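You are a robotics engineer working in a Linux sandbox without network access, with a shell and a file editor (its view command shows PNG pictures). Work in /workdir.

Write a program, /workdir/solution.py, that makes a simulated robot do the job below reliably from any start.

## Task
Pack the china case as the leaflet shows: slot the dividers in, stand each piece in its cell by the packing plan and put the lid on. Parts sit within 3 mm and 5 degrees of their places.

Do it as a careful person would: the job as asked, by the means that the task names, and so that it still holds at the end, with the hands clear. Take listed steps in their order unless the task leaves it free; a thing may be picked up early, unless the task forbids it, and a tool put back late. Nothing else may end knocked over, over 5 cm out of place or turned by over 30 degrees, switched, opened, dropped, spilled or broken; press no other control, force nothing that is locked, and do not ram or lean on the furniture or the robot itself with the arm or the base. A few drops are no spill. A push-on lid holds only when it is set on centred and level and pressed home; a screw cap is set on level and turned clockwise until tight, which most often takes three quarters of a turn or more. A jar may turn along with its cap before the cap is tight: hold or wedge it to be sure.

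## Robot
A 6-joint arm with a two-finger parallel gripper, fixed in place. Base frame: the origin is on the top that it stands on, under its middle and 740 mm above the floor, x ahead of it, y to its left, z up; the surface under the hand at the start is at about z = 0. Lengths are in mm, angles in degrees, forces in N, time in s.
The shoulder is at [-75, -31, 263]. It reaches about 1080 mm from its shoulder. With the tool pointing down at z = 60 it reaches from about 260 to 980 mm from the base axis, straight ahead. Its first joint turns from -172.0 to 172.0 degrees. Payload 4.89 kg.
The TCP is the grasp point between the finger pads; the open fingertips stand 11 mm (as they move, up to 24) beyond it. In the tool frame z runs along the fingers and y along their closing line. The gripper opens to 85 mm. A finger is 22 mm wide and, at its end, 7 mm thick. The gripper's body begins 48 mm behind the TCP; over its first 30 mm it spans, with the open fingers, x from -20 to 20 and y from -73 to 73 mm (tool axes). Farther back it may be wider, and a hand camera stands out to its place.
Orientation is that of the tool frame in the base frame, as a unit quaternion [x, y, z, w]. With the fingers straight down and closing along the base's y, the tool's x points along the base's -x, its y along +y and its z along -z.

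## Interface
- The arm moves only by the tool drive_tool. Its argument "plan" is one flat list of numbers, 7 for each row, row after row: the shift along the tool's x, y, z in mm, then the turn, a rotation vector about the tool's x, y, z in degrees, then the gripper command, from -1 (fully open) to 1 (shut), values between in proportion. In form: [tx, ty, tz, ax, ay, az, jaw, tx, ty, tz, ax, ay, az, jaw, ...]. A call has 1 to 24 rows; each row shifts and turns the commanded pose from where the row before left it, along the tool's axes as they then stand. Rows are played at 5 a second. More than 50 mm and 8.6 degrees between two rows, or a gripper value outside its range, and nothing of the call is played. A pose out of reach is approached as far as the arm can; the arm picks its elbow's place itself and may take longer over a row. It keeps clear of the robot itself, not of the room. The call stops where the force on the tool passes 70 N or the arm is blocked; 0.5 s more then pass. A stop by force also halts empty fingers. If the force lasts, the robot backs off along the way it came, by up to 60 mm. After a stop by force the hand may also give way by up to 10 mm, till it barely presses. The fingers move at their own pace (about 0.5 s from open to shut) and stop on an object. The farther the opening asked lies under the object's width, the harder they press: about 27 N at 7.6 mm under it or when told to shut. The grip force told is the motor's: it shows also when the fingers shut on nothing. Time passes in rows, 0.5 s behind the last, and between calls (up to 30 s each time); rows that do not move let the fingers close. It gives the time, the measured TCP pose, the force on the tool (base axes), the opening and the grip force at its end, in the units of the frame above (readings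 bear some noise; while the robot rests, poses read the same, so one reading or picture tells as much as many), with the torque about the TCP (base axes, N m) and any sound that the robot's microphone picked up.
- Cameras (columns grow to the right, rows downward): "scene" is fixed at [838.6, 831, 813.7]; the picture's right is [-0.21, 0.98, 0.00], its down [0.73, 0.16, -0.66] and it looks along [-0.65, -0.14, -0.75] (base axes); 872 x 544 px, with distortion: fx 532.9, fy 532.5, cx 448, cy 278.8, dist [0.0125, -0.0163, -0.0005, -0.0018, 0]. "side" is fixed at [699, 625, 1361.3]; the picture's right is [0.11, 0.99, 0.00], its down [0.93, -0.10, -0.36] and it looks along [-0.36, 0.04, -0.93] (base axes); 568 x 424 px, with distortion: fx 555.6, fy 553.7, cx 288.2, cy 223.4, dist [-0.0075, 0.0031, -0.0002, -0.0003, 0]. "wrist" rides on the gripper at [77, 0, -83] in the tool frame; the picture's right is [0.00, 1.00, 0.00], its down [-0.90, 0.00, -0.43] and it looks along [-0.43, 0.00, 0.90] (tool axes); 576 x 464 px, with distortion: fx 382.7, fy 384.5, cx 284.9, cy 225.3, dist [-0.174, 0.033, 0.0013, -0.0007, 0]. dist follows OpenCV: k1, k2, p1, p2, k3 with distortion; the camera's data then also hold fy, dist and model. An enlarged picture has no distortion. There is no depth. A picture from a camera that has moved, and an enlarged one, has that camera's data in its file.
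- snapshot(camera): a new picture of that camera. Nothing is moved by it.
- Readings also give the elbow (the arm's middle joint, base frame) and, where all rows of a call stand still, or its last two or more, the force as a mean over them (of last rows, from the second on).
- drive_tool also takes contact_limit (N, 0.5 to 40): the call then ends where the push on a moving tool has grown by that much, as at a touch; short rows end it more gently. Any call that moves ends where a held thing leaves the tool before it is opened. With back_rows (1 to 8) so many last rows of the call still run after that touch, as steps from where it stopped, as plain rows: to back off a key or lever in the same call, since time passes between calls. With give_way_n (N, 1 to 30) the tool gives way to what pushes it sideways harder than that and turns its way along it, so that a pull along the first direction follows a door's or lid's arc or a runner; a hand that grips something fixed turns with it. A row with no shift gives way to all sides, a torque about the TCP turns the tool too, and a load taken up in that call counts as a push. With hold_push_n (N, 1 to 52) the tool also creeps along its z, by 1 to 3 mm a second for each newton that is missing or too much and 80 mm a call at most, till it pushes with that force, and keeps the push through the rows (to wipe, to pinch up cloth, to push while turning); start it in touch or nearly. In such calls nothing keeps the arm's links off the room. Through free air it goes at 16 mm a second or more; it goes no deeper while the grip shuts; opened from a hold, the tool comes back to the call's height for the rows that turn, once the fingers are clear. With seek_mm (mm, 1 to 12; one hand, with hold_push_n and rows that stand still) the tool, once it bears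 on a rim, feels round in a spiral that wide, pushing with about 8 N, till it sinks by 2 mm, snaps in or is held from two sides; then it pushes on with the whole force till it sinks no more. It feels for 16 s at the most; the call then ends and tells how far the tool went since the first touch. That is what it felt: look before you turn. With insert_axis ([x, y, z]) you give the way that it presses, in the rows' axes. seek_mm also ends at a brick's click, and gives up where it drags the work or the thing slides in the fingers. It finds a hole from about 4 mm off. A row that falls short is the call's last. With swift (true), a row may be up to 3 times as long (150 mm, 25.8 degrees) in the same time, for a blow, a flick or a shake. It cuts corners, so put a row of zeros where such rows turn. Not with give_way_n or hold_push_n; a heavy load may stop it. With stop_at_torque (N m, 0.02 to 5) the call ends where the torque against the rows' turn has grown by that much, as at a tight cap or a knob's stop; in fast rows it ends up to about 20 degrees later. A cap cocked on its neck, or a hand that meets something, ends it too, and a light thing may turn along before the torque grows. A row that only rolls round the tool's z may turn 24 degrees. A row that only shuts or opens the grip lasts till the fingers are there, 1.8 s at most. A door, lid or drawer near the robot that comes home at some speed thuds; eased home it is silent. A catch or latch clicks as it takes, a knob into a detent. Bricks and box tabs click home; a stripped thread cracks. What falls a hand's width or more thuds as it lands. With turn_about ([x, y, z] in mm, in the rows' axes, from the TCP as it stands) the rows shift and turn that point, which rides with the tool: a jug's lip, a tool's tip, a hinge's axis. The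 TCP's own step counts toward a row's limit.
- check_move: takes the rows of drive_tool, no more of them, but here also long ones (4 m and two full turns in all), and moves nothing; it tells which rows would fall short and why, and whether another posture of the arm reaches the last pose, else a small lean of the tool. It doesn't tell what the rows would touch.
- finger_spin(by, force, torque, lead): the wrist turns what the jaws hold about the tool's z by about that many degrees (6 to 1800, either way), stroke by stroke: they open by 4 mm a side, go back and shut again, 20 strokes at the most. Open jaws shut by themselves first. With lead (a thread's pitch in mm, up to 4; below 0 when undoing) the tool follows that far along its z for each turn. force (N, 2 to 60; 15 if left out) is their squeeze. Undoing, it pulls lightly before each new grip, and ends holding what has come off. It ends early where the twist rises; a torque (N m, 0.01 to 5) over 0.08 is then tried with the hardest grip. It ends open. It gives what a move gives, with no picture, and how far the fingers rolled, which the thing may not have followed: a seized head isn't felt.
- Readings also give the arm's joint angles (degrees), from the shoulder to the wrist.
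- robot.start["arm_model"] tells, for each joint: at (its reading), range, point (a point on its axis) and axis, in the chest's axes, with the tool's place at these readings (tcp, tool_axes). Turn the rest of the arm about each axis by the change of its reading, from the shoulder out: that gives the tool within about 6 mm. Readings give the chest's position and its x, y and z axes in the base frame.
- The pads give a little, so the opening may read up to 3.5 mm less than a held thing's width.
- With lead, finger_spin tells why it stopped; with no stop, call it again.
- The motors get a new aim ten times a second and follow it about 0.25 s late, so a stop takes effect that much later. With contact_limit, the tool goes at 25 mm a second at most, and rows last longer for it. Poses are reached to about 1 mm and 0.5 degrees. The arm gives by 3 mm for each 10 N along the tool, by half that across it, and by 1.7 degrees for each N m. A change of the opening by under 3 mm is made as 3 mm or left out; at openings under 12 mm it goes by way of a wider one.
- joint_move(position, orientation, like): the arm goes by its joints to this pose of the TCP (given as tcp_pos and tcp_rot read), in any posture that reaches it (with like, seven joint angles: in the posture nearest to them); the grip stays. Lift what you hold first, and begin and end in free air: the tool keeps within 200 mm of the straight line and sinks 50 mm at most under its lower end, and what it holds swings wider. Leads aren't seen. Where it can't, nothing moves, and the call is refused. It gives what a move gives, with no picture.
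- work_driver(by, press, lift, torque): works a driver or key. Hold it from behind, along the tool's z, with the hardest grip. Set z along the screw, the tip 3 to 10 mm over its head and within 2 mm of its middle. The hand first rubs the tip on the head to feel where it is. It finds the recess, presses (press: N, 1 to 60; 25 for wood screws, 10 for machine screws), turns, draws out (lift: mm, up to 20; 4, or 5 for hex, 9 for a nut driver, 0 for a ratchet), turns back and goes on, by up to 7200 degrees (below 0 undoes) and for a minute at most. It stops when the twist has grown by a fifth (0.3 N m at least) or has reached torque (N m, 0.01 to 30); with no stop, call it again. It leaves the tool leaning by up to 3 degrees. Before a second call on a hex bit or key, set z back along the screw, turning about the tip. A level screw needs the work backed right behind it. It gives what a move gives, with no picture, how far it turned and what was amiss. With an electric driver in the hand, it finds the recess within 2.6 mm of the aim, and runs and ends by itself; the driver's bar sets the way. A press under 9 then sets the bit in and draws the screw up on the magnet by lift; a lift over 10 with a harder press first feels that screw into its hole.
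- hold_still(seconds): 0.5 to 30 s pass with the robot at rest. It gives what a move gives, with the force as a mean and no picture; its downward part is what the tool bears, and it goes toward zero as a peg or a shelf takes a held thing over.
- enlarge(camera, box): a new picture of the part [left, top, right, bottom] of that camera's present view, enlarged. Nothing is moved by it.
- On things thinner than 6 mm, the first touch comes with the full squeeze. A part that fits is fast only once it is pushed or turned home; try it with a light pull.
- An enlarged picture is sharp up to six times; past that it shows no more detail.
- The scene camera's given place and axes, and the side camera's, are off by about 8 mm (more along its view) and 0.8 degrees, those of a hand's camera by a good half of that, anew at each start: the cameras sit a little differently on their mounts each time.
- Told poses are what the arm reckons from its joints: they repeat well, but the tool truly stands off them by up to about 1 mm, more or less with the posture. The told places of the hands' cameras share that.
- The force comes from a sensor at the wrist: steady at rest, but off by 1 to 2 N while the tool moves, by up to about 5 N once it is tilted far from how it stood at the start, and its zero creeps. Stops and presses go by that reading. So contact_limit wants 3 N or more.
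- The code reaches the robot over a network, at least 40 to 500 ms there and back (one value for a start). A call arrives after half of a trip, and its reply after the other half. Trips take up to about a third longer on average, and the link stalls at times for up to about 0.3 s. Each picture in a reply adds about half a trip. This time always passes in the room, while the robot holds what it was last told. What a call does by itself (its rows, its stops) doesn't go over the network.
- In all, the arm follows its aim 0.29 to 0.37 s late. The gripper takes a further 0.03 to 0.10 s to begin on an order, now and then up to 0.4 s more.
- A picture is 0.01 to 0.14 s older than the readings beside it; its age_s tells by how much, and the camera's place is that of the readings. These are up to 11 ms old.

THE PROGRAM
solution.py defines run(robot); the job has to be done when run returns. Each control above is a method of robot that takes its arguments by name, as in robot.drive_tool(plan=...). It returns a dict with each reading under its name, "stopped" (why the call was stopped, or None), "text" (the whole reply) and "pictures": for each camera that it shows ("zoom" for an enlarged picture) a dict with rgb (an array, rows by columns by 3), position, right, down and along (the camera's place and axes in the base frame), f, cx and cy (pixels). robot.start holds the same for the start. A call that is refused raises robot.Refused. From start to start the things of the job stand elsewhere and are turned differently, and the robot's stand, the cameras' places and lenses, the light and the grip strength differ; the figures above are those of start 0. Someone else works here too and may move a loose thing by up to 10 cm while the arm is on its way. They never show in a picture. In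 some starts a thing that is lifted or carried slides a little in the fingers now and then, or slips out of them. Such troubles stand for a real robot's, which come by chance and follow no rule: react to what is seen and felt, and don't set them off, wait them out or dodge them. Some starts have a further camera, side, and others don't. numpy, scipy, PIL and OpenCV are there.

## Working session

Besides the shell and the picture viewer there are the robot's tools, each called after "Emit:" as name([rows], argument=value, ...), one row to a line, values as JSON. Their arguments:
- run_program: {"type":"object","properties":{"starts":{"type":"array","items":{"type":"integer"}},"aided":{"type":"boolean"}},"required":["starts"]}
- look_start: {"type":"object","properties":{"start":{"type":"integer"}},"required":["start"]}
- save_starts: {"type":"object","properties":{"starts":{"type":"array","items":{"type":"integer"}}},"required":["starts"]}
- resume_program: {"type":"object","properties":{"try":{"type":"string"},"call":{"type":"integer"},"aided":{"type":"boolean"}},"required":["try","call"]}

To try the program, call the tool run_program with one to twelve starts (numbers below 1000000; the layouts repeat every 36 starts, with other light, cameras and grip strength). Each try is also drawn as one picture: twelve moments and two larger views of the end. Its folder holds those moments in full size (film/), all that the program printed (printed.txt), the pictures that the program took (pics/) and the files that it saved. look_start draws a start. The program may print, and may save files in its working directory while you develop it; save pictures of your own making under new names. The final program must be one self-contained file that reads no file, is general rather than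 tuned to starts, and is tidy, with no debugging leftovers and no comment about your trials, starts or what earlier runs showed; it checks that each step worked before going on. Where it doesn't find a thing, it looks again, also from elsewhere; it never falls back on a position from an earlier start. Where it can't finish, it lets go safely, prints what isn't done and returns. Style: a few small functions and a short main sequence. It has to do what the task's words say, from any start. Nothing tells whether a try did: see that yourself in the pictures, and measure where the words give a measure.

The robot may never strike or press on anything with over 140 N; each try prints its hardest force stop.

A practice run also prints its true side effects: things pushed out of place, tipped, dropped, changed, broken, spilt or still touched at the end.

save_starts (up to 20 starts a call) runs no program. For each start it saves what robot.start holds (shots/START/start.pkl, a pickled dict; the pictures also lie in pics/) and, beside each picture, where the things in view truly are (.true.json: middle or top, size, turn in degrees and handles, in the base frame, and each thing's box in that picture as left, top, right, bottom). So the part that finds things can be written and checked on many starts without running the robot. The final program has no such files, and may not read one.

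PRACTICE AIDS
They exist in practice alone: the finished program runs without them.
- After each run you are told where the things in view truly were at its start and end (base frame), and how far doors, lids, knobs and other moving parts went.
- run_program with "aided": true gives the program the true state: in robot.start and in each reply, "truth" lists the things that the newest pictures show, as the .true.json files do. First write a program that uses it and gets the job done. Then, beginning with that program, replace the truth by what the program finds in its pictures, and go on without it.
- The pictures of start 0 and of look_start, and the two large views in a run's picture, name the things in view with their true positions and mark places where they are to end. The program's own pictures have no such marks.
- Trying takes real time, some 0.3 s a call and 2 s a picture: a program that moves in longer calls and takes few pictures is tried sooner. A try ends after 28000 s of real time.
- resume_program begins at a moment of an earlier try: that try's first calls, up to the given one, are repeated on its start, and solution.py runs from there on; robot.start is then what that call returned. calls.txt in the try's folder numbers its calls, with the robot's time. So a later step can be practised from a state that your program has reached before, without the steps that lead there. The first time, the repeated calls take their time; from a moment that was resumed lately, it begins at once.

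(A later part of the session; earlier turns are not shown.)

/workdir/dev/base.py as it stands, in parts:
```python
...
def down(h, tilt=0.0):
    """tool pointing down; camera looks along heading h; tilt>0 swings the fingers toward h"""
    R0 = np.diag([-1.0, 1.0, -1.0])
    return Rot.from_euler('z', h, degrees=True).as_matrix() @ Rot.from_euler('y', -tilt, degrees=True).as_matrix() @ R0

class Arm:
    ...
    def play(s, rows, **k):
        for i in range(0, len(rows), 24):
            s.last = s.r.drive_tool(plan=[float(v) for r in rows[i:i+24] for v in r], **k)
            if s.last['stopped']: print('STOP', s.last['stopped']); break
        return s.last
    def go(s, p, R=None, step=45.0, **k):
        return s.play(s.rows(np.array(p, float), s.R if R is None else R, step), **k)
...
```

Emit:
run_program(starts=[1], aided=true)

```text
start 1: the program ran to its end; ended at 37 s after 31 calls; force stops 0; side effects: none; picture: runs/003_start1/film.png
truly, at the start (base frame, mm): china case middle [542.0, -221.0, 25.0], turned -48.0 degrees; long divider middle [542.0, 48.0, 26.0], turned -50.0 degrees; short divider middle [441.0, 60.0, 26.0], turned -50.0 degrees; short divider middle [535.0, -52.0, 26.0], turned -50.0 degrees; short divider middle [515.0, 26.0, 26.0], turned -50.0 degrees; egg cup middle [663.0, -111.0, 31.0], turned -85.0 degrees; egg cup middle [642.0, -519.0, 31.0], turned -30.0 degrees; egg cup middle [766.0, -291.0, 31.0], turned 85.0 degrees; egg cup middle [752.0, -150.0, 31.0], turned -65.0 degrees; cordial cup middle [479.0, -379.0, 32.0], turned -37.0 degrees; cordial cup middle [913.0, -406.0, 32.0], turned -143.0 degrees; salt shaker middle [750.0, -460.0, 33.0], turned 139.0 degrees; pepper shaker middle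 [445.0, -469.0, 33.0], turned -177.0 degrees; china case lid middle [284.0, -14.0, 33.0], turned -41.0 degrees
truly, at the end (base frame, mm): china case middle [542.0, -221.0, 25.0], turned -48.0 degrees; long divider middle [542.0, 48.0, 26.0], turned -50.0 degrees; short divider middle [441.0, 60.0, 26.0], turned -50.0 degrees; short divider middle [535.0, -52.0, 26.0], turned -50.0 degrees; short divider middle [515.0, 26.0, 26.0], turned -50.0 degrees; egg cup middle [663.0, -111.0, 31.0], turned -85.0 degrees; egg cup middle [642.0, -519.0, 31.0], turned -30.0 degrees; egg cup middle [766.0, -291.0, 31.0], turned 85.0 degrees; egg cup middle [752.0, -150.0, 31.0], turned -65.0 degrees; cordial cup middle [479.0, -379.0, 32.0], turned -37.0 degrees; cordial cup middle [913.0, -406.0, 32.0], turned -143.0 degrees; salt shaker middle [750.0, -460.0, 33.0], turned 139.0 degrees; pepper shaker middle [445.0, -469.0, 33.0], turned -177.0 degrees; china case lid middle [284.0, -14.0, 33.0], turned -41.0 degrees; divider rack middle [515.0, 26.0, 9.0], turned -50.0 degrees; leaflet middle [645.0, 199.0, 133.0], turned -49.0 degrees
is at the shoulder); short by 385.0 mm and 0.0 degrees; no clear posture reaches the last pose from here)', 'would fall short': 'row 1 (row 1: joint 3 at its end (1 is at the shoulder); short by 385.0 mm and 0.0 degrees; no clear posture reaches the last pose from here)', 'truth': [{'name': 'china case', 'centre': [542.0, -221.0, 25.0], 'size': [246.0, 134.0, 50.0], 'yaw': -48.0, 'tilt': 0, 'foot_top_z': [0.0, 50.0]}, {'name': 'long divider', 'centre': [542.0, 48.0, 26.0], 'size': [226.0, 4.0, 42.0], 'yaw': -50.0, 'tilt': 0, 'foot_top_z': [5.0, 47.0]}, {'name': 'short divider', 'centre': [441.0, 60.0, 26.0], 'size': [114.0, 4.0, 42.0], 'yaw':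 -50.0, 'tilt': 0, 'foot_top_z': [5.0, 47.0]}, {'name': 'short divider', 'centre': [535.0, -52.0, 26.0], 'size': [114.0, 4.0, 42.0], 'yaw': -50.0, 'tilt': 0, 'foot_top_z': [5.0, 47.0]}, {'name': 'short divider', 'centre': [515.0, 26.0, 26.0], 'size': [114.0, 4.0, 42.0], 'yaw': -50.0, 'tilt': 0, 'foot_top_z': [5.0, 47.0]}, {'name': 'egg cup', 'centre': [663.0, -111.0, 31.0], 'size': [45.0, 43.0, 62.0], 'yaw': -85.0, 'tilt': 0, 'foot_top_z': [0.0, 62.0]}, {'name': 'egg cup', 'centre': [642.0, -519.0, 31.0], 'size': [45.0, 43.0, 62.0], 'yaw': -30.0, 'tilt': 0, 'foot_top_z': [0.0, 62.0]}, {'name': 'egg cup', 'centre': [766.0, -291.0, 31.0], 'size': [45.0, 43.0, 62.0], 'yaw': 85.0, 'tilt': 0, 'foot_top_z': [0.0, 62.0]}, {'name': 'egg cup', 'centre': [752.0, -150.0, 31.0], 'size': [45.0, 43.0, 62.0], 'yaw': -65.0, 'tilt': 0, 'foot_top_z': [0.0, 62.0]}, {'name': 'cordial cup', 'centre': [479.0, -379.0, 32.0], 'size': [43.0, 41.0, 64.0], 'yaw': -37.0, 'tilt': 0, 'foot_top_z': [0.0, 64.0]}, {'name': 'cordial cup', 'centre': [913.0, -406.0, 32.0], 'size': [43.0, 41.0, 64.0], 'yaw': -143.0, 'tilt': 0, 'foot_top_z': [0.0, 64.0]}, {'name': 'salt shaker', 'centre': [750.0, -460.0, 33.0], 'size': [43.0, 43.0, 66.0], 'yaw': 139.0, 'tilt': 0, 'foot_top_z': [0.0, 66.0]}, {'name': 'pepper shaker', 'centre': [445.0, -469.0, 33.0], 'size': [43.0, 43.0, 66.0], 'yaw': -177.0, 'tilt': 0, 'foot_top_z': [0.0, 66.0]}, {'name': 'china case lid', 'centre': [284.0, -14.0, 33.0], 'size': [246.0, 134.0, 66.0], 'yaw': -41.0, 'tilt': 0, 'foot_top_z': [0.0, 66.0]}, {'name': 'divider rack', 'centre': [515.0, 26.0, 9.0], 'size': [260.0, 100.0, 17.0], 'yaw': -50.0, 'tilt': 0, 'foot_top_z': [0.0, 17.0]}, {'name': 'leaflet', 'centre': [645.0, 199.0, 133.0], 'size': [420.0, 193.0, 265.0], 'yaw': -49.0, 'tilt':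 0, 'foot_top_z': [0.0, 265.0]}], 'pictures': {}}
```

```bash
cd /workdir/runs/003_start1; ls . pics; cut -c1-600 printed.txt | head -60; cat calls.txt | cut -c1-150 | head -12
```

```text
.:
calls.txt
film
film.png
pics
printed.txt
solution.py

pics:
000_scene.json
000_scene.png
000_side.json
000_side.png
000_wrist.json
000_wrist.png
001_zoom.json
001_zoom.png
002_zoom.json
002_zoom.png
003_zoom.json
003_zoom.png
004_zoom.json
004_zoom.png
005_zoom.json
005_zoom.png
010_zoom.json
010_zoom.png
015_zoom.json
015_zoom.png
020_zoom.json
020_zoom.png
025_zoom.json
025_zoom.png
030_zoom.json
030_zoom.png
035_zoom.json
035_zoom.png
dict_keys(['stopped', 'text', 'clock', 'tcp_pos', 'tcp_rot', 'ft_force', 'ft_torque', 'opening', 'grip_force', 'joint angles', 'elbow', 'chest position', 'chest axes', 'truth', 'pictures', 'arm_model'])
2.18 times; it has an f, cx and cy of its own
dict_keys(['stopped', 'text', '2.18 times; it has an f, cx and cy of its own', 'truth', 'pictures']) dict_keys(['zoom'])
clock: 4.4
tcp_pos: [450.3, -222.0, 300.6]
tcp_rot: [0.0, 1.0, 0.0, 0.001]
ft_force: [-0.3, -0.3, -0.2]
ft_torque: [0.03, -0.06, 0.0]
opening: 85.3
grip_force: 0.1
joint angles: [-47.0, -4.9, 0.0, 116.4, 111.6, 90.0, -47.0]
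elbow: [41.1, 31.0, 686.9]
joints allow a turn about the tool's z of: [220.0, -120.0]
chest position: [0.0, -0.1, 263.1]
chest axes: [[1.0, 0.0, 0.0], [0.0, 1.0, 0.0], [0.0, 0.0, 1.0]] dict_keys([])
[ 564.47630037 -245.96246047  247.04594477] [564.2, -246.0, 247.7] [-41.1, 26.1, 0.0, 84.2, 85.0, 87.1, 6.2] dict_keys([])
{'position': array([ 541.1, -220.8,  355.5]), 'right': array([ 0.7437,  0.6684, -0.    ]), 'down': array([ 0.6684, -0.7437,  0.0011]), 'along': array([ 7.e-04, -1.e-03, -1.e+00]), 'f': 526.2, 'cx': 282.3, 'cy': 220.4, 'age_s': 0.1, 'rgb': (461, 576, 3)}
[ 509.74751457 -250.04026832  194.84      ] [510.3, -249.5, 195.1] [-44.1, 12.0, 0.0, 116.0, 128.0, 90.0, -85.8] dict_keys([])
{'position': array([ 452.5, -300.8,  278. ]), 'right': array([-0.6649,  0.7469,  0.0016]), 'down': array([0.6748, 0.5999, 0.4298]), 'along': array([ 0.3201,  0.2869, -0.9028]), 'f': 526.2, 'cx': 282.3, 'cy': 220.4, 'age_s': 0.106, 'rgb': (461, 576, 3)}
[ 512.95973168 -188.74751457  194.84      ] [514.0, -187.8, 195.0] [-38.5, 9.0, 0.0, 119.8, 128.9, 89.5, 9.4] dict_keys([])
{'position': array([ 461.7, -131.1,  277.9]), 'right': array([0.7429, 0.6693, 0.0084]), 'down': array([ 0.6017, -0.6734,  0.4295]), 'along': array([ 0.2932, -0.314 , -0.903 ]), 'f': 526.2, 'cx': 282.3, 'cy': 220.4, 'age_s': 0.082, 'rgb': (461, 576, 3)}
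[309.3509241  -36.03722211 247.04594477] [308.9, -36.0, 247.7] [-40.7, -18.0, 0.0, 131.8, 88.0, 89.8, 0.7] dict_keys([])
{'position': array([283.5, -13.8, 356. ]), 'right': array([ 0.6627,  0.749 , -0.002 ]), 'down': array([ 0.7489, -0.6627, -0.0039]), 'along': array([-0.0043,  0.001 , -1.    ]), 'f': 526.2, 'cx': 282.3, 'cy': 220.4, 'age_s': 0.095, 'rgb': (461, 576, 3)}
[493.75193162  66.24806838 247.04594477] [494.5, 65.7, 247.5] [-16.2, 6.6, 0.0, 110.8, 94.9, 78.0, 26.5] dict_keys([])
{'position': array([469.5,  90. , 355.5]), 'right': array([0.7111, 0.7031, 0.0016]), 'down': array([ 0.7031, -0.7111,  0.0053]), 'along': array([ 0.005 , -0.0027, -1.    ]), 'f': 526.2, 'cx': 282.3, 'cy': 220.4, 'age_s': 0.102, 'rgb': (461, 576, 3)}
[439.3115657  59.3115657 194.84     ] [439.3, 59.0, 195.3] [-11.6, -5.9, 0.0, 135.2, 129.3, 90.0, -56.6] dict_keys([])
{'position': array([384.3,   4.7, 278.4]), 'right': array([-0.7077,  0.7065, -0.0009]), 'down': array([0.6376, 0.639 , 0.4302]), 'along': array([ 0.3046,  0.3038, -0.9027]), 'f': 526.2, 'cx': 282.3, 'cy': 220.4, 'age_s': 0.095, 'rgb': (461, 576, 3)}
{'stopped': None, 'text': 'would fall short: row 1 (row 1: joint 3 at its end (1 is at the shoulder); short by 385.0 mm and 0.0 degrees; no clear posture reaches the last pose from here)', 'would fall short': 'row 1 (row 1: joint 3 at its end (1 is at the shoulder); short by 385.0 mm and 0.0 degrees; no clear posture reaches the last pose from here)', 'truth': [{'name': 'china case', 'centre': [542.0, -221.0, 25.0], 'size': [246.0, 134.0, 50.0], 'yaw': -48.0, 'tilt': 0, 'foot_top_z': [0.0, 50.0]}, {'name': 'long divider', 'centre': [542.0, 48.0, 26.0], 'size': [226.0, 4.0, 42.0], 'yaw': -50.0,
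1 0.1 s enlarge
2 0.3 s enlarge
3 0.6 s enlarge
4 0.9 s enlarge
5 1.1 s enlarge
6 4.4 s drive_tool
7 6.7 s drive_tool
8 7.7 s drive_tool
9 7.9 s enlarge
10 9.0 s drive_tool
11 12.2 s drive_tool
12 13.5 s drive_tool
```

```bash
cd /workdir; cat > dev/mont.py <<'EOF'
import sys, cv2, numpy as np
def mont(ims, out, cols=3, w=None):
    ims=[cv2.imread(i) if isinstance(i,str) else i for i in ims]
    if w: ims=[cv2.resize(i,(w,int(i.shape[0]*w/i.shape[1])),interpolation=cv2.INTER_AREA if w<i.shape[1] else cv2.INTER_CUBIC) for i in ims]
    H=max(i.shape[0] for i in ims); W=max(i.shape[1] for i in ims)
    rows=-(-len(ims)//cols)
    M=np.zeros((rows*H,cols*W,3),np.uint8)
    for k,i in enumerate(ims):
        M[k//cols*H:k//cols*H+i.shape[0],k%cols*W:k%cols*W+i.shape[1]]=i
    cv2.imwrite(out,M)
if __name__=='__main__':
    mont(sys.argv[4:], sys.argv[1], int(sys.argv[2]), int(sys.argv[3]) or None)
EOF
P=runs/003_start1/pics; python3 dev/mont.py v/a.jpg 2 0 $P/002_zoom.png $P/003_zoom.png $P/004_zoom.png $P/005_zoom.png; python3 dev/mont.py v/b.jpg 3 0 $P/0[123][05]_zoom.png; cat $P/00[12]_zoom.json
```

```text
{"position": [579.9, -1085.6, 761.4], "right": [0.9999, -0.0157, 0.0], "down": [-0.0096, -0.6099, -0.7924], "along": [0.0124, 0.7923, -0.6099], "f": 1604.5, "cx": 376.8, "cy": 564.0, "age_s": 0.109}{"position": [579.9, -1085.6, 761.4], "right": [0.9999, -0.0157, 0.0], "down": [-0.0096, -0.6099, -0.7924], "along": [0.0124, 0.7923, -0.6099], "f": 4009.2, "cx": 519.8, "cy": 1137.7, "age_s": 0.097}
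```

View /workdir/v/a.jpg

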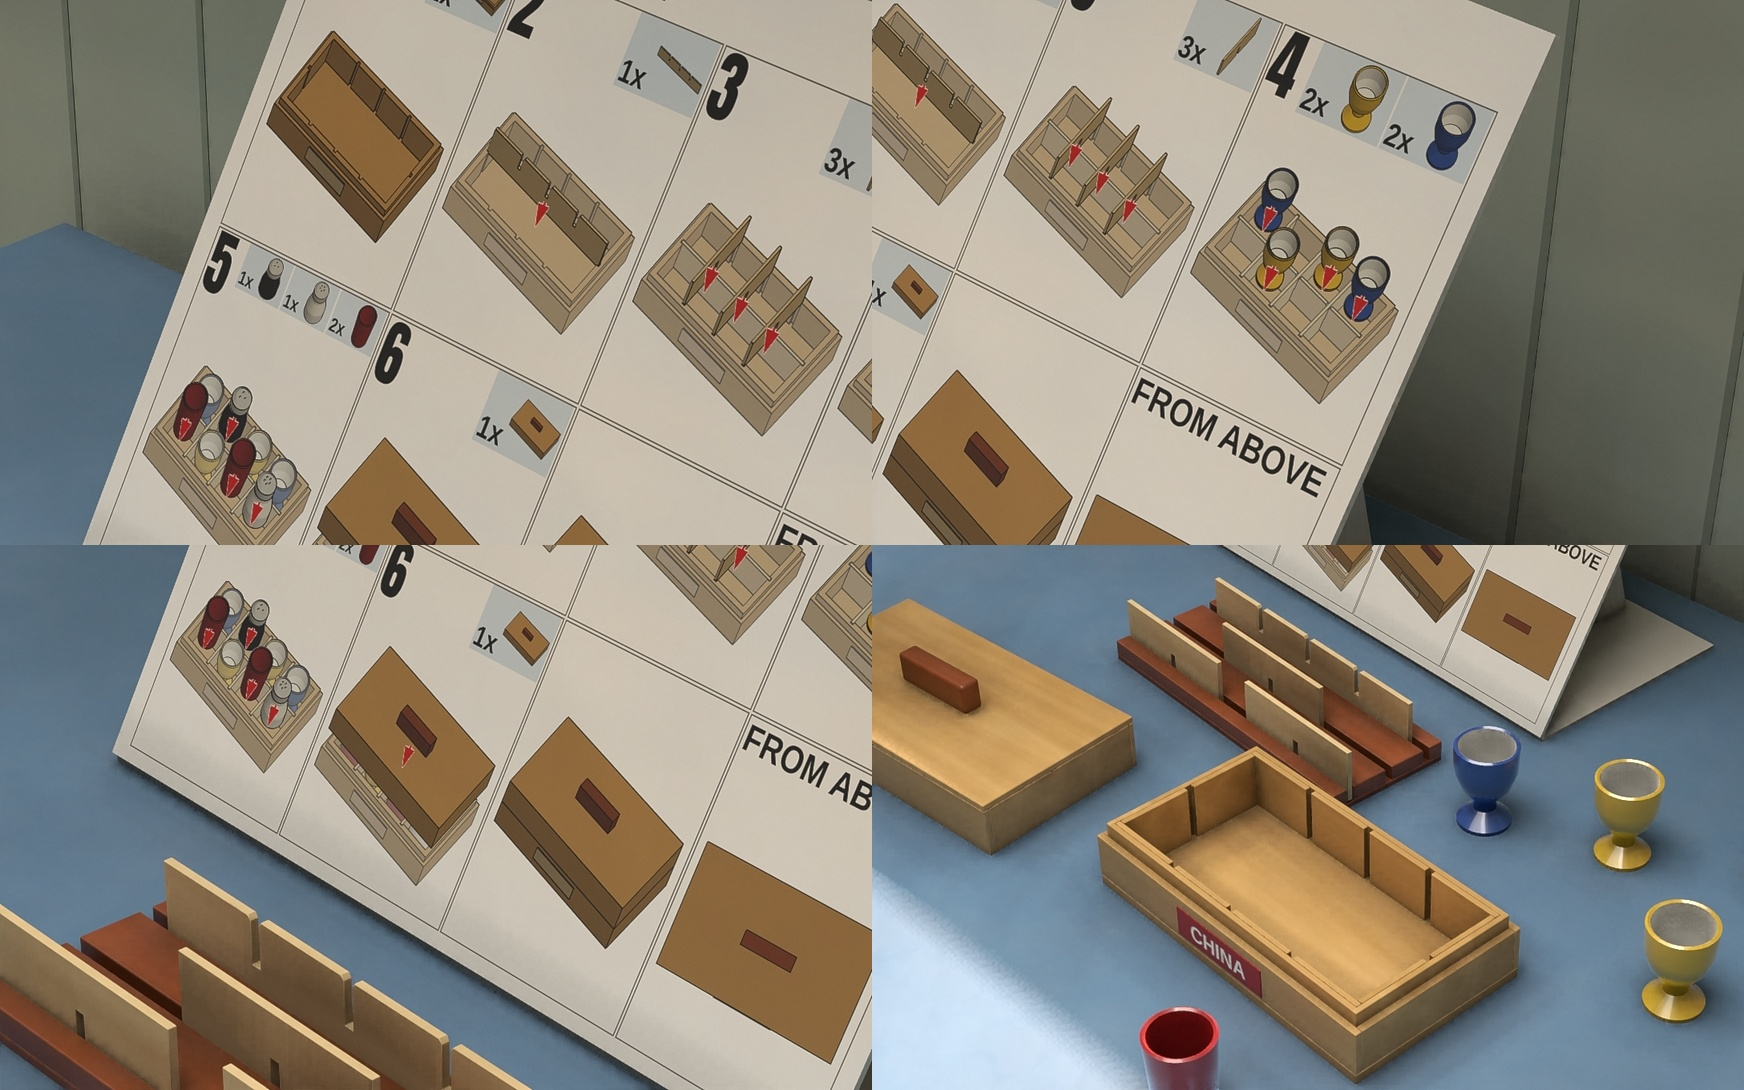

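View /workdir/v/b.jpg

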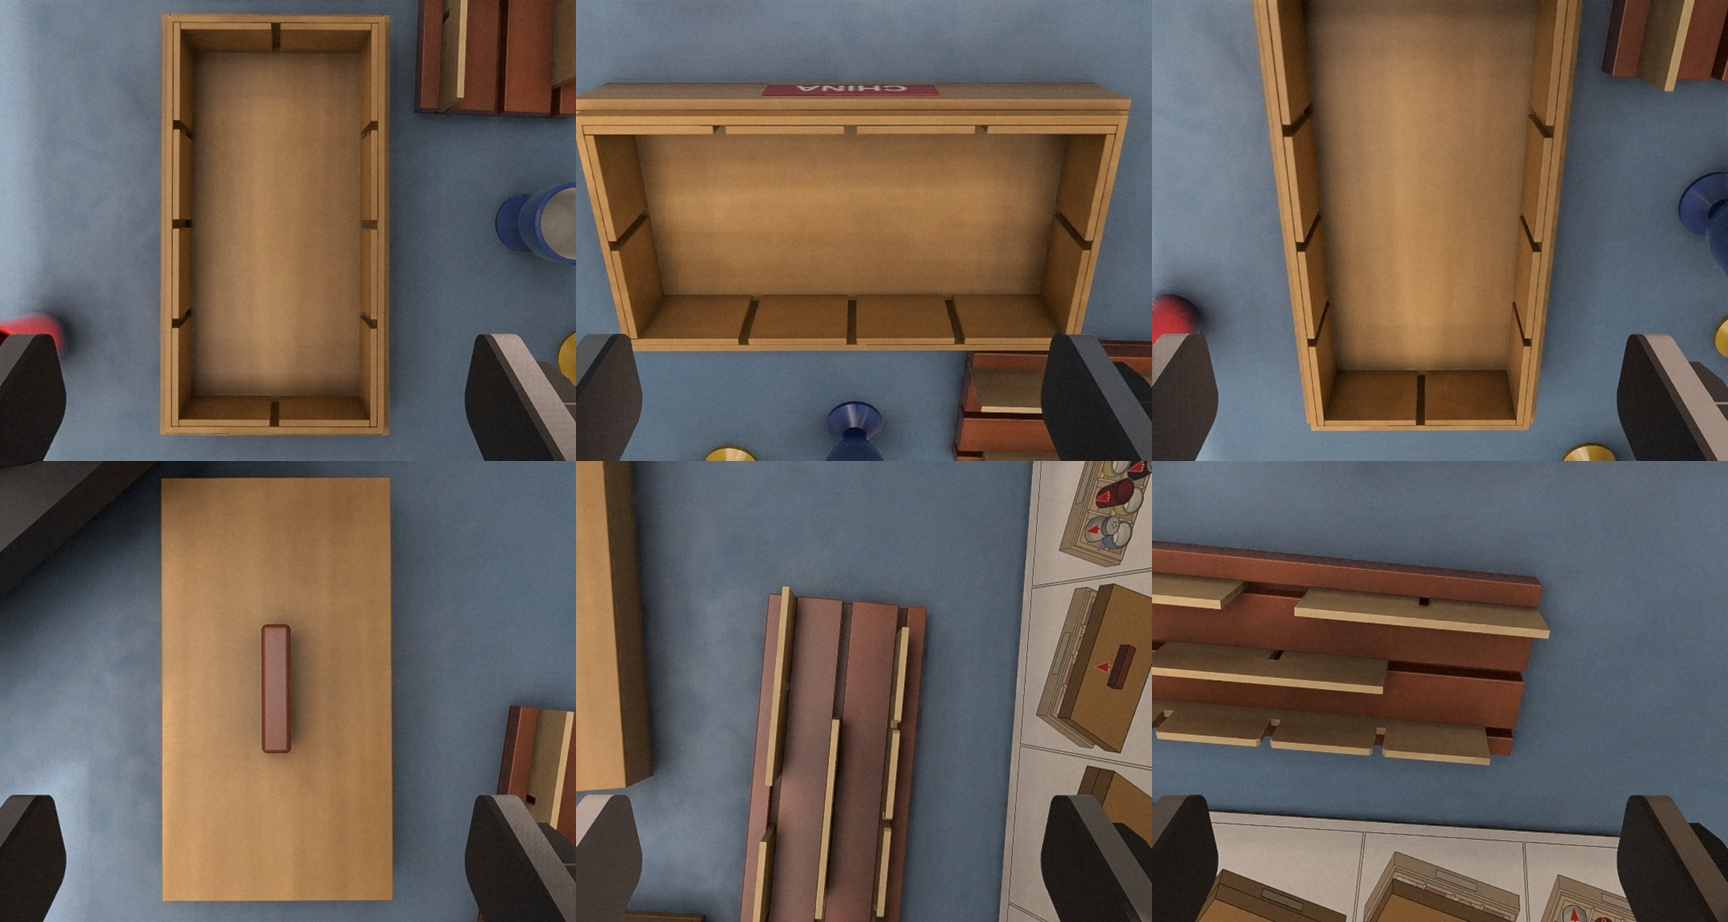

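```bash
cd /workdir; cat dev/base.py > solution.py; cat >> solution.py <<'EOF'
def view(a, target, h, dist, elev_tilt=-25.4):
    R = down(h, elev_tilt)
    along = R @ np.array([-0.43, 0, 0.903])
    p = np.array(target, float) - along * dist - R @ np.array([77, 0, -83.])
    return p, R
LOG = []
def zoom(a, tag, box, cam='wrist'):
    r = a.r.enlarge(camera=cam, box=box)
    LOG.append(dict(tag=tag, pic=r['pictures']['zoom'], p=a.p, R=a.R, q=a.last['joint angles']))
def at(a, t, h, d, tl):
    p, R = view(a, t, h, d, tl)
    a.go([*a.p[:2], max(a.p[2], 200)]); a.go([*p[:2], max(p[2], 200)], R); a.go(p, R); a.play([[0]*6+[a.jaw]]*2)
def run(robot):
    a = Arm(robot)
    zoom(a, 'leaf', [372, 108, 432, 148], 'scene')
    C = np.array([542,-221,25.]); u = np.array([np.cos(np.radians(-48)), np.sin(np.radians(-48)), 0]); v = np.cross([0,0,1], u)
    for h, d, tl in [(-48, 330, -25.4), (42, 280, 0), (-138, 280, 0), (-48, 330, 0), (110, 330, -10), (-138, 260, -25.4), (42, 260, -25.4)]:
        at(a, C, h, d, tl); zoom(a, 'case', [0, 0, 576, 464]); zoom(a, 'case', [96, 77, 480, 387])
    at(a, C + u*112 + [0,0,25], -48, 160, -25.4); zoom(a, 'slot', [225, 177, 345, 273])
    at(a, C + v*56 + [0,0,25], -48, 160, -25.4); zoom(a, 'slot', [225, 177, 345, 273])
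    at(a, C + u*112 + [0,0,5], -48, 200, 10); zoom(a, 'slot', [205, 161, 365, 289])
    K = np.array([515, 26, 25.])
    for h, d, tl in [(-50, 330, -25.4), (40, 280, 0), (40, 280, -25.4)]:
        at(a, K, h, d, tl); zoom(a, 'rack', [0, 0, 576, 464])
    at(a, [284,-14,33], -41, 330, -25.4); zoom(a, 'lid', [0, 0, 576, 464])
    at(a, [284,-14,33], -131, 300, 0); zoom(a, 'lid', [0, 0, 576, 464])
    for P in [(642,-519,31), (479,-379,32), (750,-460,33), (445,-469,33)]:
        at(a, P, -40, 250, -25.4); zoom(a, 'piece', [205, 161, 365, 289])
        at(a, P, -40, 250, 15); zoom(a, 'piece', [205, 161, 365, 289])
    pickle.dump(LOG, open('log.pkl', 'wb'))
EOF
```

```text
(no output)
```

Emit:
run_program(starts=[1])

```text
start 1: the program ran to its end; ended at 143 s after 123 calls; force stops 0; side effects: none; picture: runs/004_start1/film.png
truly, at the start (base frame, mm): china case middle [542.0, -221.0, 25.0], turned -48.0 degrees; long divider middle [542.0, 48.0, 26.0], turned -50.0 degrees; short divider middle [441.0, 60.0, 26.0], turned -50.0 degrees; short divider middle [535.0, -52.0, 26.0], turned -50.0 degrees; short divider middle [515.0, 26.0, 26.0], turned -50.0 degrees; egg cup middle [663.0, -111.0, 31.0], turned -85.0 degrees; egg cup middle [642.0, -519.0, 31.0], turned -30.0 degrees; egg cup middle [766.0, -291.0, 31.0], turned 85.0 degrees; egg cup middle [752.0, -150.0, 31.0], turned -65.0 degrees; cordial cup middle [479.0, -379.0, 32.0], turned -37.0 degrees; cordial cup middle [913.0, -406.0, 32.0], turned -143.0 degrees; salt shaker middle [750.0, -460.0, 33.0], turned 139.0 degrees; pepper shaker middle [445.0, -469.0, 33.0], turned -177.0 degrees; china case lid middle [284.0, -14.0, 33.0], turned -41.0 degrees
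truly, at the end (base frame, mm): china case middle [542.0, -221.0, 25.0], turned -48.0 degrees; long divider middle [542.0, 48.0, 26.0], turned -50.0 degrees; short divider middle [441.0, 60.0, 26.0], turned -50.0 degrees; short divider middle [535.0, -52.0, 26.0], turned -50.0 degrees; short divider middle [515.0, 26.0, 26.0], turned -50.0 degrees; egg cup middle [663.0, -111.0, 31.0], turned -85.0 degrees; egg cup middle [642.0, -519.0, 31.0], turned -30.0 degrees; egg cup middle [766.0, -291.0, 31.0], turned 85.0 degrees; egg cup middle [752.0, -150.0, 31.0], turned -65.0 degrees; cordial cup middle [479.0, -379.0, 32.0], turned -37.0 degrees; cordial cup middle [913.0, -406.0, 32.0], turned -143.0 degrees; salt shaker middle [750.0, -460.0, 33.0], turned 139.0 degrees; pepper shaker middle [445.0, -469.0, 33.0], turned -177.0 degrees; china case lid middle [284.0, -14.0, 33.0], turned -41.0 degrees
```

```bash
cd /workdir; ls runs/004_start1; python3 -c "
import pickle,sys; sys.path.insert(0,'dev')
from mont import mont
L=pickle.load(open('runs/004_start1/log.pkl','rb'))
g=lambda t:[l['pic']['rgb'][...,::-1] for l in L if l['tag']==t]
mont(g('leaf')+g('slot'),'v/a.jpg',2,700)
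mont(g('piece'),'v/b.jpg',4,440)
for i,l in enumerate(L): print(i,l['tag'],l['pic']['f'],l['pic']['cx'],l['pic']['cy'],l['pic']['rgb'].shape[:2]) if i in (0,1,2,15,17,25) else 0
"
```

```text
calls.txt
film
film.png
log.pkl
pics
printed.txt
solution.py
0 leaf 10031.3 1061.3 2328.4 (545, 872)
1 case 312.9 283.0 224.2 (461, 576)
2 case 526.2 282.3 220.4 (461, 576)
15 slot 1823.7 287.4 232.0 (461, 576)
17 slot 1360.1 287.3 231.6 (461, 576)
25 piece 1360.1 287.3 231.6 (461, 576)
```

View /workdir/v/a.jpg

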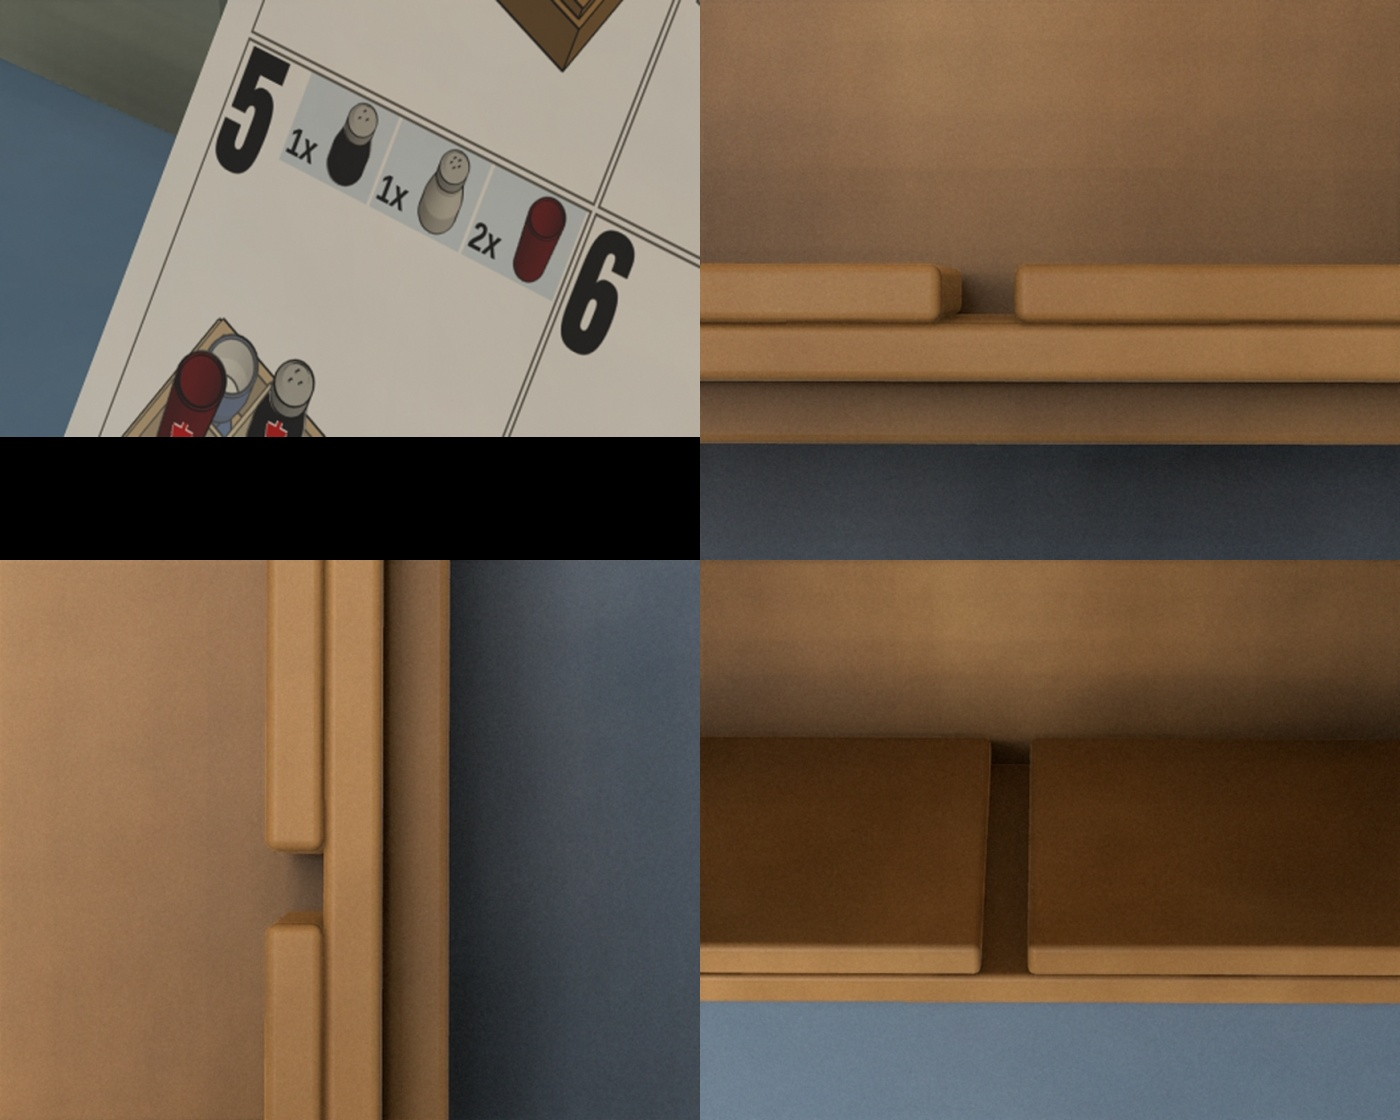

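View /workdir/v/b.jpg

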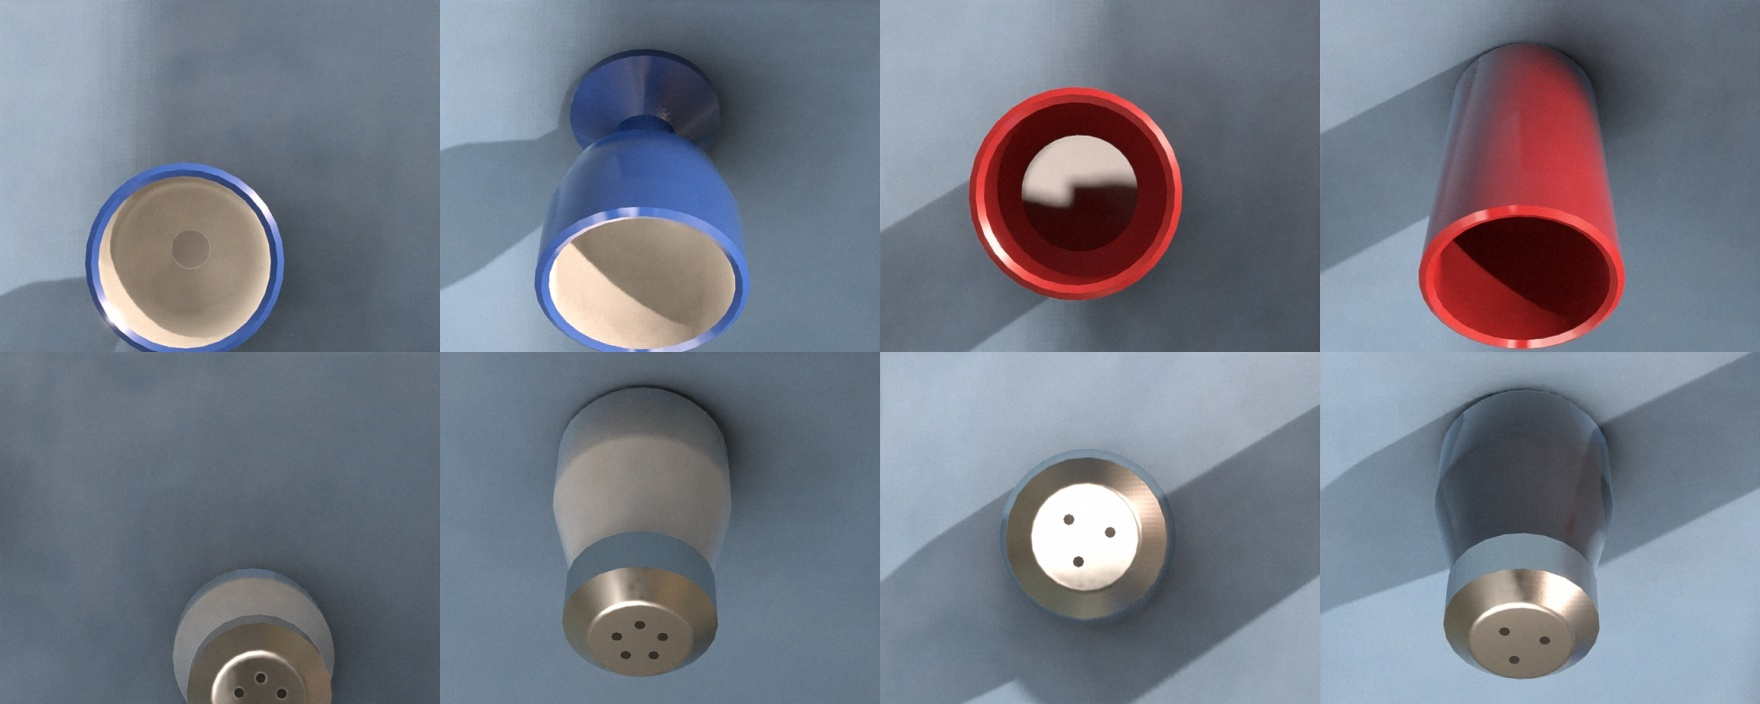

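```bash
cd /workdir; cat > dev/geo.py <<'EOF'
import numpy as np, cv2, pickle
from scipy.spatial.transform import Rotation as Rot
from scipy.optimize import least_squares
def rz(a): 
    c,s=np.cos(np.radians(a)),np.sin(np.radians(a)); return np.array([[c,-s,0],[s,c,0],[0,0,1.]])
def frame(pic, m):
    R0=np.array([pic['right'],pic['down'],pic['along']]).T
    return pic['position']+R0@m[:3], R0@Rot.from_rotvec(m[3:],degrees=True).as_matrix()
def proj(pic, m, X):
    p,R=frame(pic,m); q=(X-p)@R
    return q[...,:2]/q[...,2:]*pic['f']+[pic['cx'],pic['cy']]
def back(pic,m,uv,z):
    p,R=frame(pic,m); d=R@np.array([(uv[0]-pic['cx'])/pic['f'],(uv[1]-pic['cy'])/pic['f'],1]); return p+d*(z-p[2])/d[2]
def box(l,w,z0,z1,c=(0,0)): return np.array([[c[0]+a*l/2,c[1]+b*w/2,z] for a in(-1,1) for b in(-1,1) for z in(z0,z1)])
def outline(parts2d, step=5):
    hulls=[cv2.convexHull(u.astype(np.float32),returnPoints=False)[:,0] for u in parts2d]
    out=[]
    for k,(u,h) in enumerate(zip(parts2d,hulls)):
        for i,j in zip(h,np.roll(h,-1)):
            d=u[j]-u[i]; L=np.linalg.norm(d); n=int(L/step)
            for t in (np.arange(n)+.5)/max(n,1):
                x=u[i]+t*d
                if all(kk==k or cv2.pointPolygonTest(parts2d[kk][hh].astype(np.float32),tuple(map(float,x)),True)<-0.3 for kk,hh in enumerate(hulls)):
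                    out.append((k,i,j,t,*x,d[1]/L,-d[0]/L))
    return np.array(out)
def hits(img,uv,n,reach,w):
    s=np.arange(-reach-1,reach+1.01,.5); t=n[:,::-1]*[1,-1]
    P=0
    for o in(-1.5,0,1.5):
        g=(uv[:,None]+n[:,None]*s[None,:,None]+t[:,None]*o).astype(np.float32)
        P=P+cv2.remap(img,g[...,0],g[...,1],cv2.INTER_LINEAR,borderMode=cv2.BORDER_REPLICATE)/3
    D=P[:,:-2]-P[:,2:]
    G=np.linalg.norm(D,axis=2) if w is None else D@w
    k=G[:,1:-1].argmax(1)+1; r=np.arange(len(k)); a,b,c=G[r,k-1],G[r,k],G[r,k+1]
    off=s[k+1]+.5*np.clip(.5*(a-c)/np.minimum(a-2*b+c,-1e-6),-.5,.5)
    return uv+n*off[:,None], b
EOF
cat > dev/cal1.py <<'EOF'
import sys; sys.path.insert(0,'dev')
from geo import *
from mont import mont
L=pickle.load(open('runs/004_start1/log.pkl','rb'))
V=[l for l in L if l['tag']=='case']
for l in V: l['img']=cv2.GaussianBlur(l['pic']['rgb'].astype(np.float32),(0,0),.7)
def parts(x): return [b@rz(x[2]).T+[x[0],x[1],x[12]] for b in (box(246,134,0,x[9]),box(246-2*x[10],134-2*x[10],x[9],50))]
x=np.r_[542,-221,-48,np.zeros(6),42,4.5,0,0]
W=np.array([1,0,-1.])
for reach in(14,8,4,3,2,2):
    obs=[]
    for l in V:
        o=outline([proj(l['pic'],x[3:9],p) for p in parts(x)])
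        o=o[(o[:,4]>4)&(o[:,4]<571)&(o[:,5]>4)&(o[:,5]<456)]
        h,b=hits(l['img'],o[:,4:6],o[:,6:8],reach,W); ok=b>8
        obs.append((o[ok],h[ok]))
    def res(x,split=False):
        R=[]
        for l,(o,h) in zip(V,obs):
            U=np.array([proj(l['pic'],x[3:9],p) for p in parts(x)]); k,i,j=o[:,:3].astype(int).T
            u=U[k,i]+(U[k,j]-U[k,i])*o[:,3:4]
            R.append(((u-h)*o[:,6:8]).sum(1)+x[11])
        return R if split else np.r_[np.concatenate(R),x[12]*.01]
    x=least_squares(res,x,loss='cauchy',f_scale=reach/6).x
    print(np.round(x,2))
for l,r in zip(V,res(x,True)): print(len(r),np.round(np.median(np.abs(r)),2),l['q'])
pickle.dump(x,open('dev/x1.pkl','wb'))
ims=[]
for l,(o,h),r in list(zip(V,obs,res(x,True)))[1::2]:
    im=l['pic']['rgb'][...,::-1].copy()
    for a,n,e in zip(h,o[:,6:8],r): cv2.line(im,tuple(np.round(a).astype(int)),tuple(np.round(a-n*e*15).astype(int)),(0,255,0))
    ims.append(im)
mont(ims,'v/a.jpg',4,480)
EOF
python3 dev/cal1.py
```

```text
[ 5.4121e+02 -2.2090e+02 -4.8430e+01  3.2500e+00 -6.0000e-01  6.9300e+00
  3.0000e-01  2.0000e-01  1.7000e-01  4.0780e+01  4.6300e+00 -1.6000e-01
  8.2000e-01]
[ 5.4123e+02 -2.2099e+02 -4.8380e+01  3.4800e+00 -6.9000e-01  7.2400e+00
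  2.8000e-01  1.7000e-01  1.1000e-01  4.0240e+01  4.8900e+00 -2.2000e-01
  1.1200e+00]
[ 5.4123e+02 -2.2098e+02 -4.8380e+01  3.4700e+00 -6.9000e-01  7.2100e+00
  2.8000e-01  1.7000e-01  1.1000e-01  4.0290e+01  4.8500e+00 -2.1000e-01
  1.0900e+00]
[ 5.4123e+02 -2.2098e+02 -4.8390e+01  3.4700e+00 -6.8000e-01  7.2100e+00
  2.8000e-01  1.7000e-01  1.1000e-01  4.0320e+01  4.8300e+00 -2.1000e-01
  1.0600e+00]
[ 5.4123e+02 -2.2098e+02 -4.8390e+01  3.4600e+00 -6.6000e-01  7.2300e+00
  2.9000e-01  1.8000e-01  1.1000e-01  4.0340e+01  4.8100e+00 -2.1000e-01
  1.0100e+00]
[ 5.4123e+02 -2.2098e+02 -4.8390e+01  3.4600e+00 -6.6000e-01  7.2500e+00
  2.9000e-01  1.8000e-01  1.1000e-01  4.0330e+01  4.8200e+00 -2.1000e-01
  1.0200e+00]
154 0.2 [-41.3, 26.1, 0.0, 84.3, 85.2, 86.9, 6.4]
259 0.11 [-41.3, 26.1, 0.0, 84.3, 85.2, 86.9, 6.4]
171 0.11 [-44.3, 12.0, 0.0, 116.0, 127.8, 89.8, -86.3]
274 0.1 [-44.3, 12.0, 0.0, 116.0, 127.8, 89.8, -86.3]
150 0.12 [-38.8, 13.7, 0.0, 112.9, 126.4, 90.1, -175.2]
192 0.09 [-38.8, 13.7, 0.0, 112.9, 126.4, 90.1, -175.2]
150 0.1 [-38.3, 13.8, 0.0, 112.7, 126.3, 90.5, -175.1]
192 0.1 [-38.3, 13.8, 0.0, 112.7, 126.3, 90.5, -175.1]
151 0.08 [-38.2, 9.9, 0.0, 112.5, 130.7, 95.5, -148.5]
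229 0.1 [-38.2, 9.9, 0.0, 112.5, 130.7, 95.5, -148.5]
157 0.11 [-41.7, 7.8, 0.0, 118.8, 139.5, 88.5, -175.4]
254 0.1 [-41.7, 7.8, 0.0, 118.8, 139.5, 88.5, -175.4]
147 0.13 [-25.3, 24.1, 0.0, 103.2, 116.9, 113.5, -65.2]
190 0.13 [-25.3, 24.1, 0.0, 103.2, 116.9, 113.5, -65.2]
```

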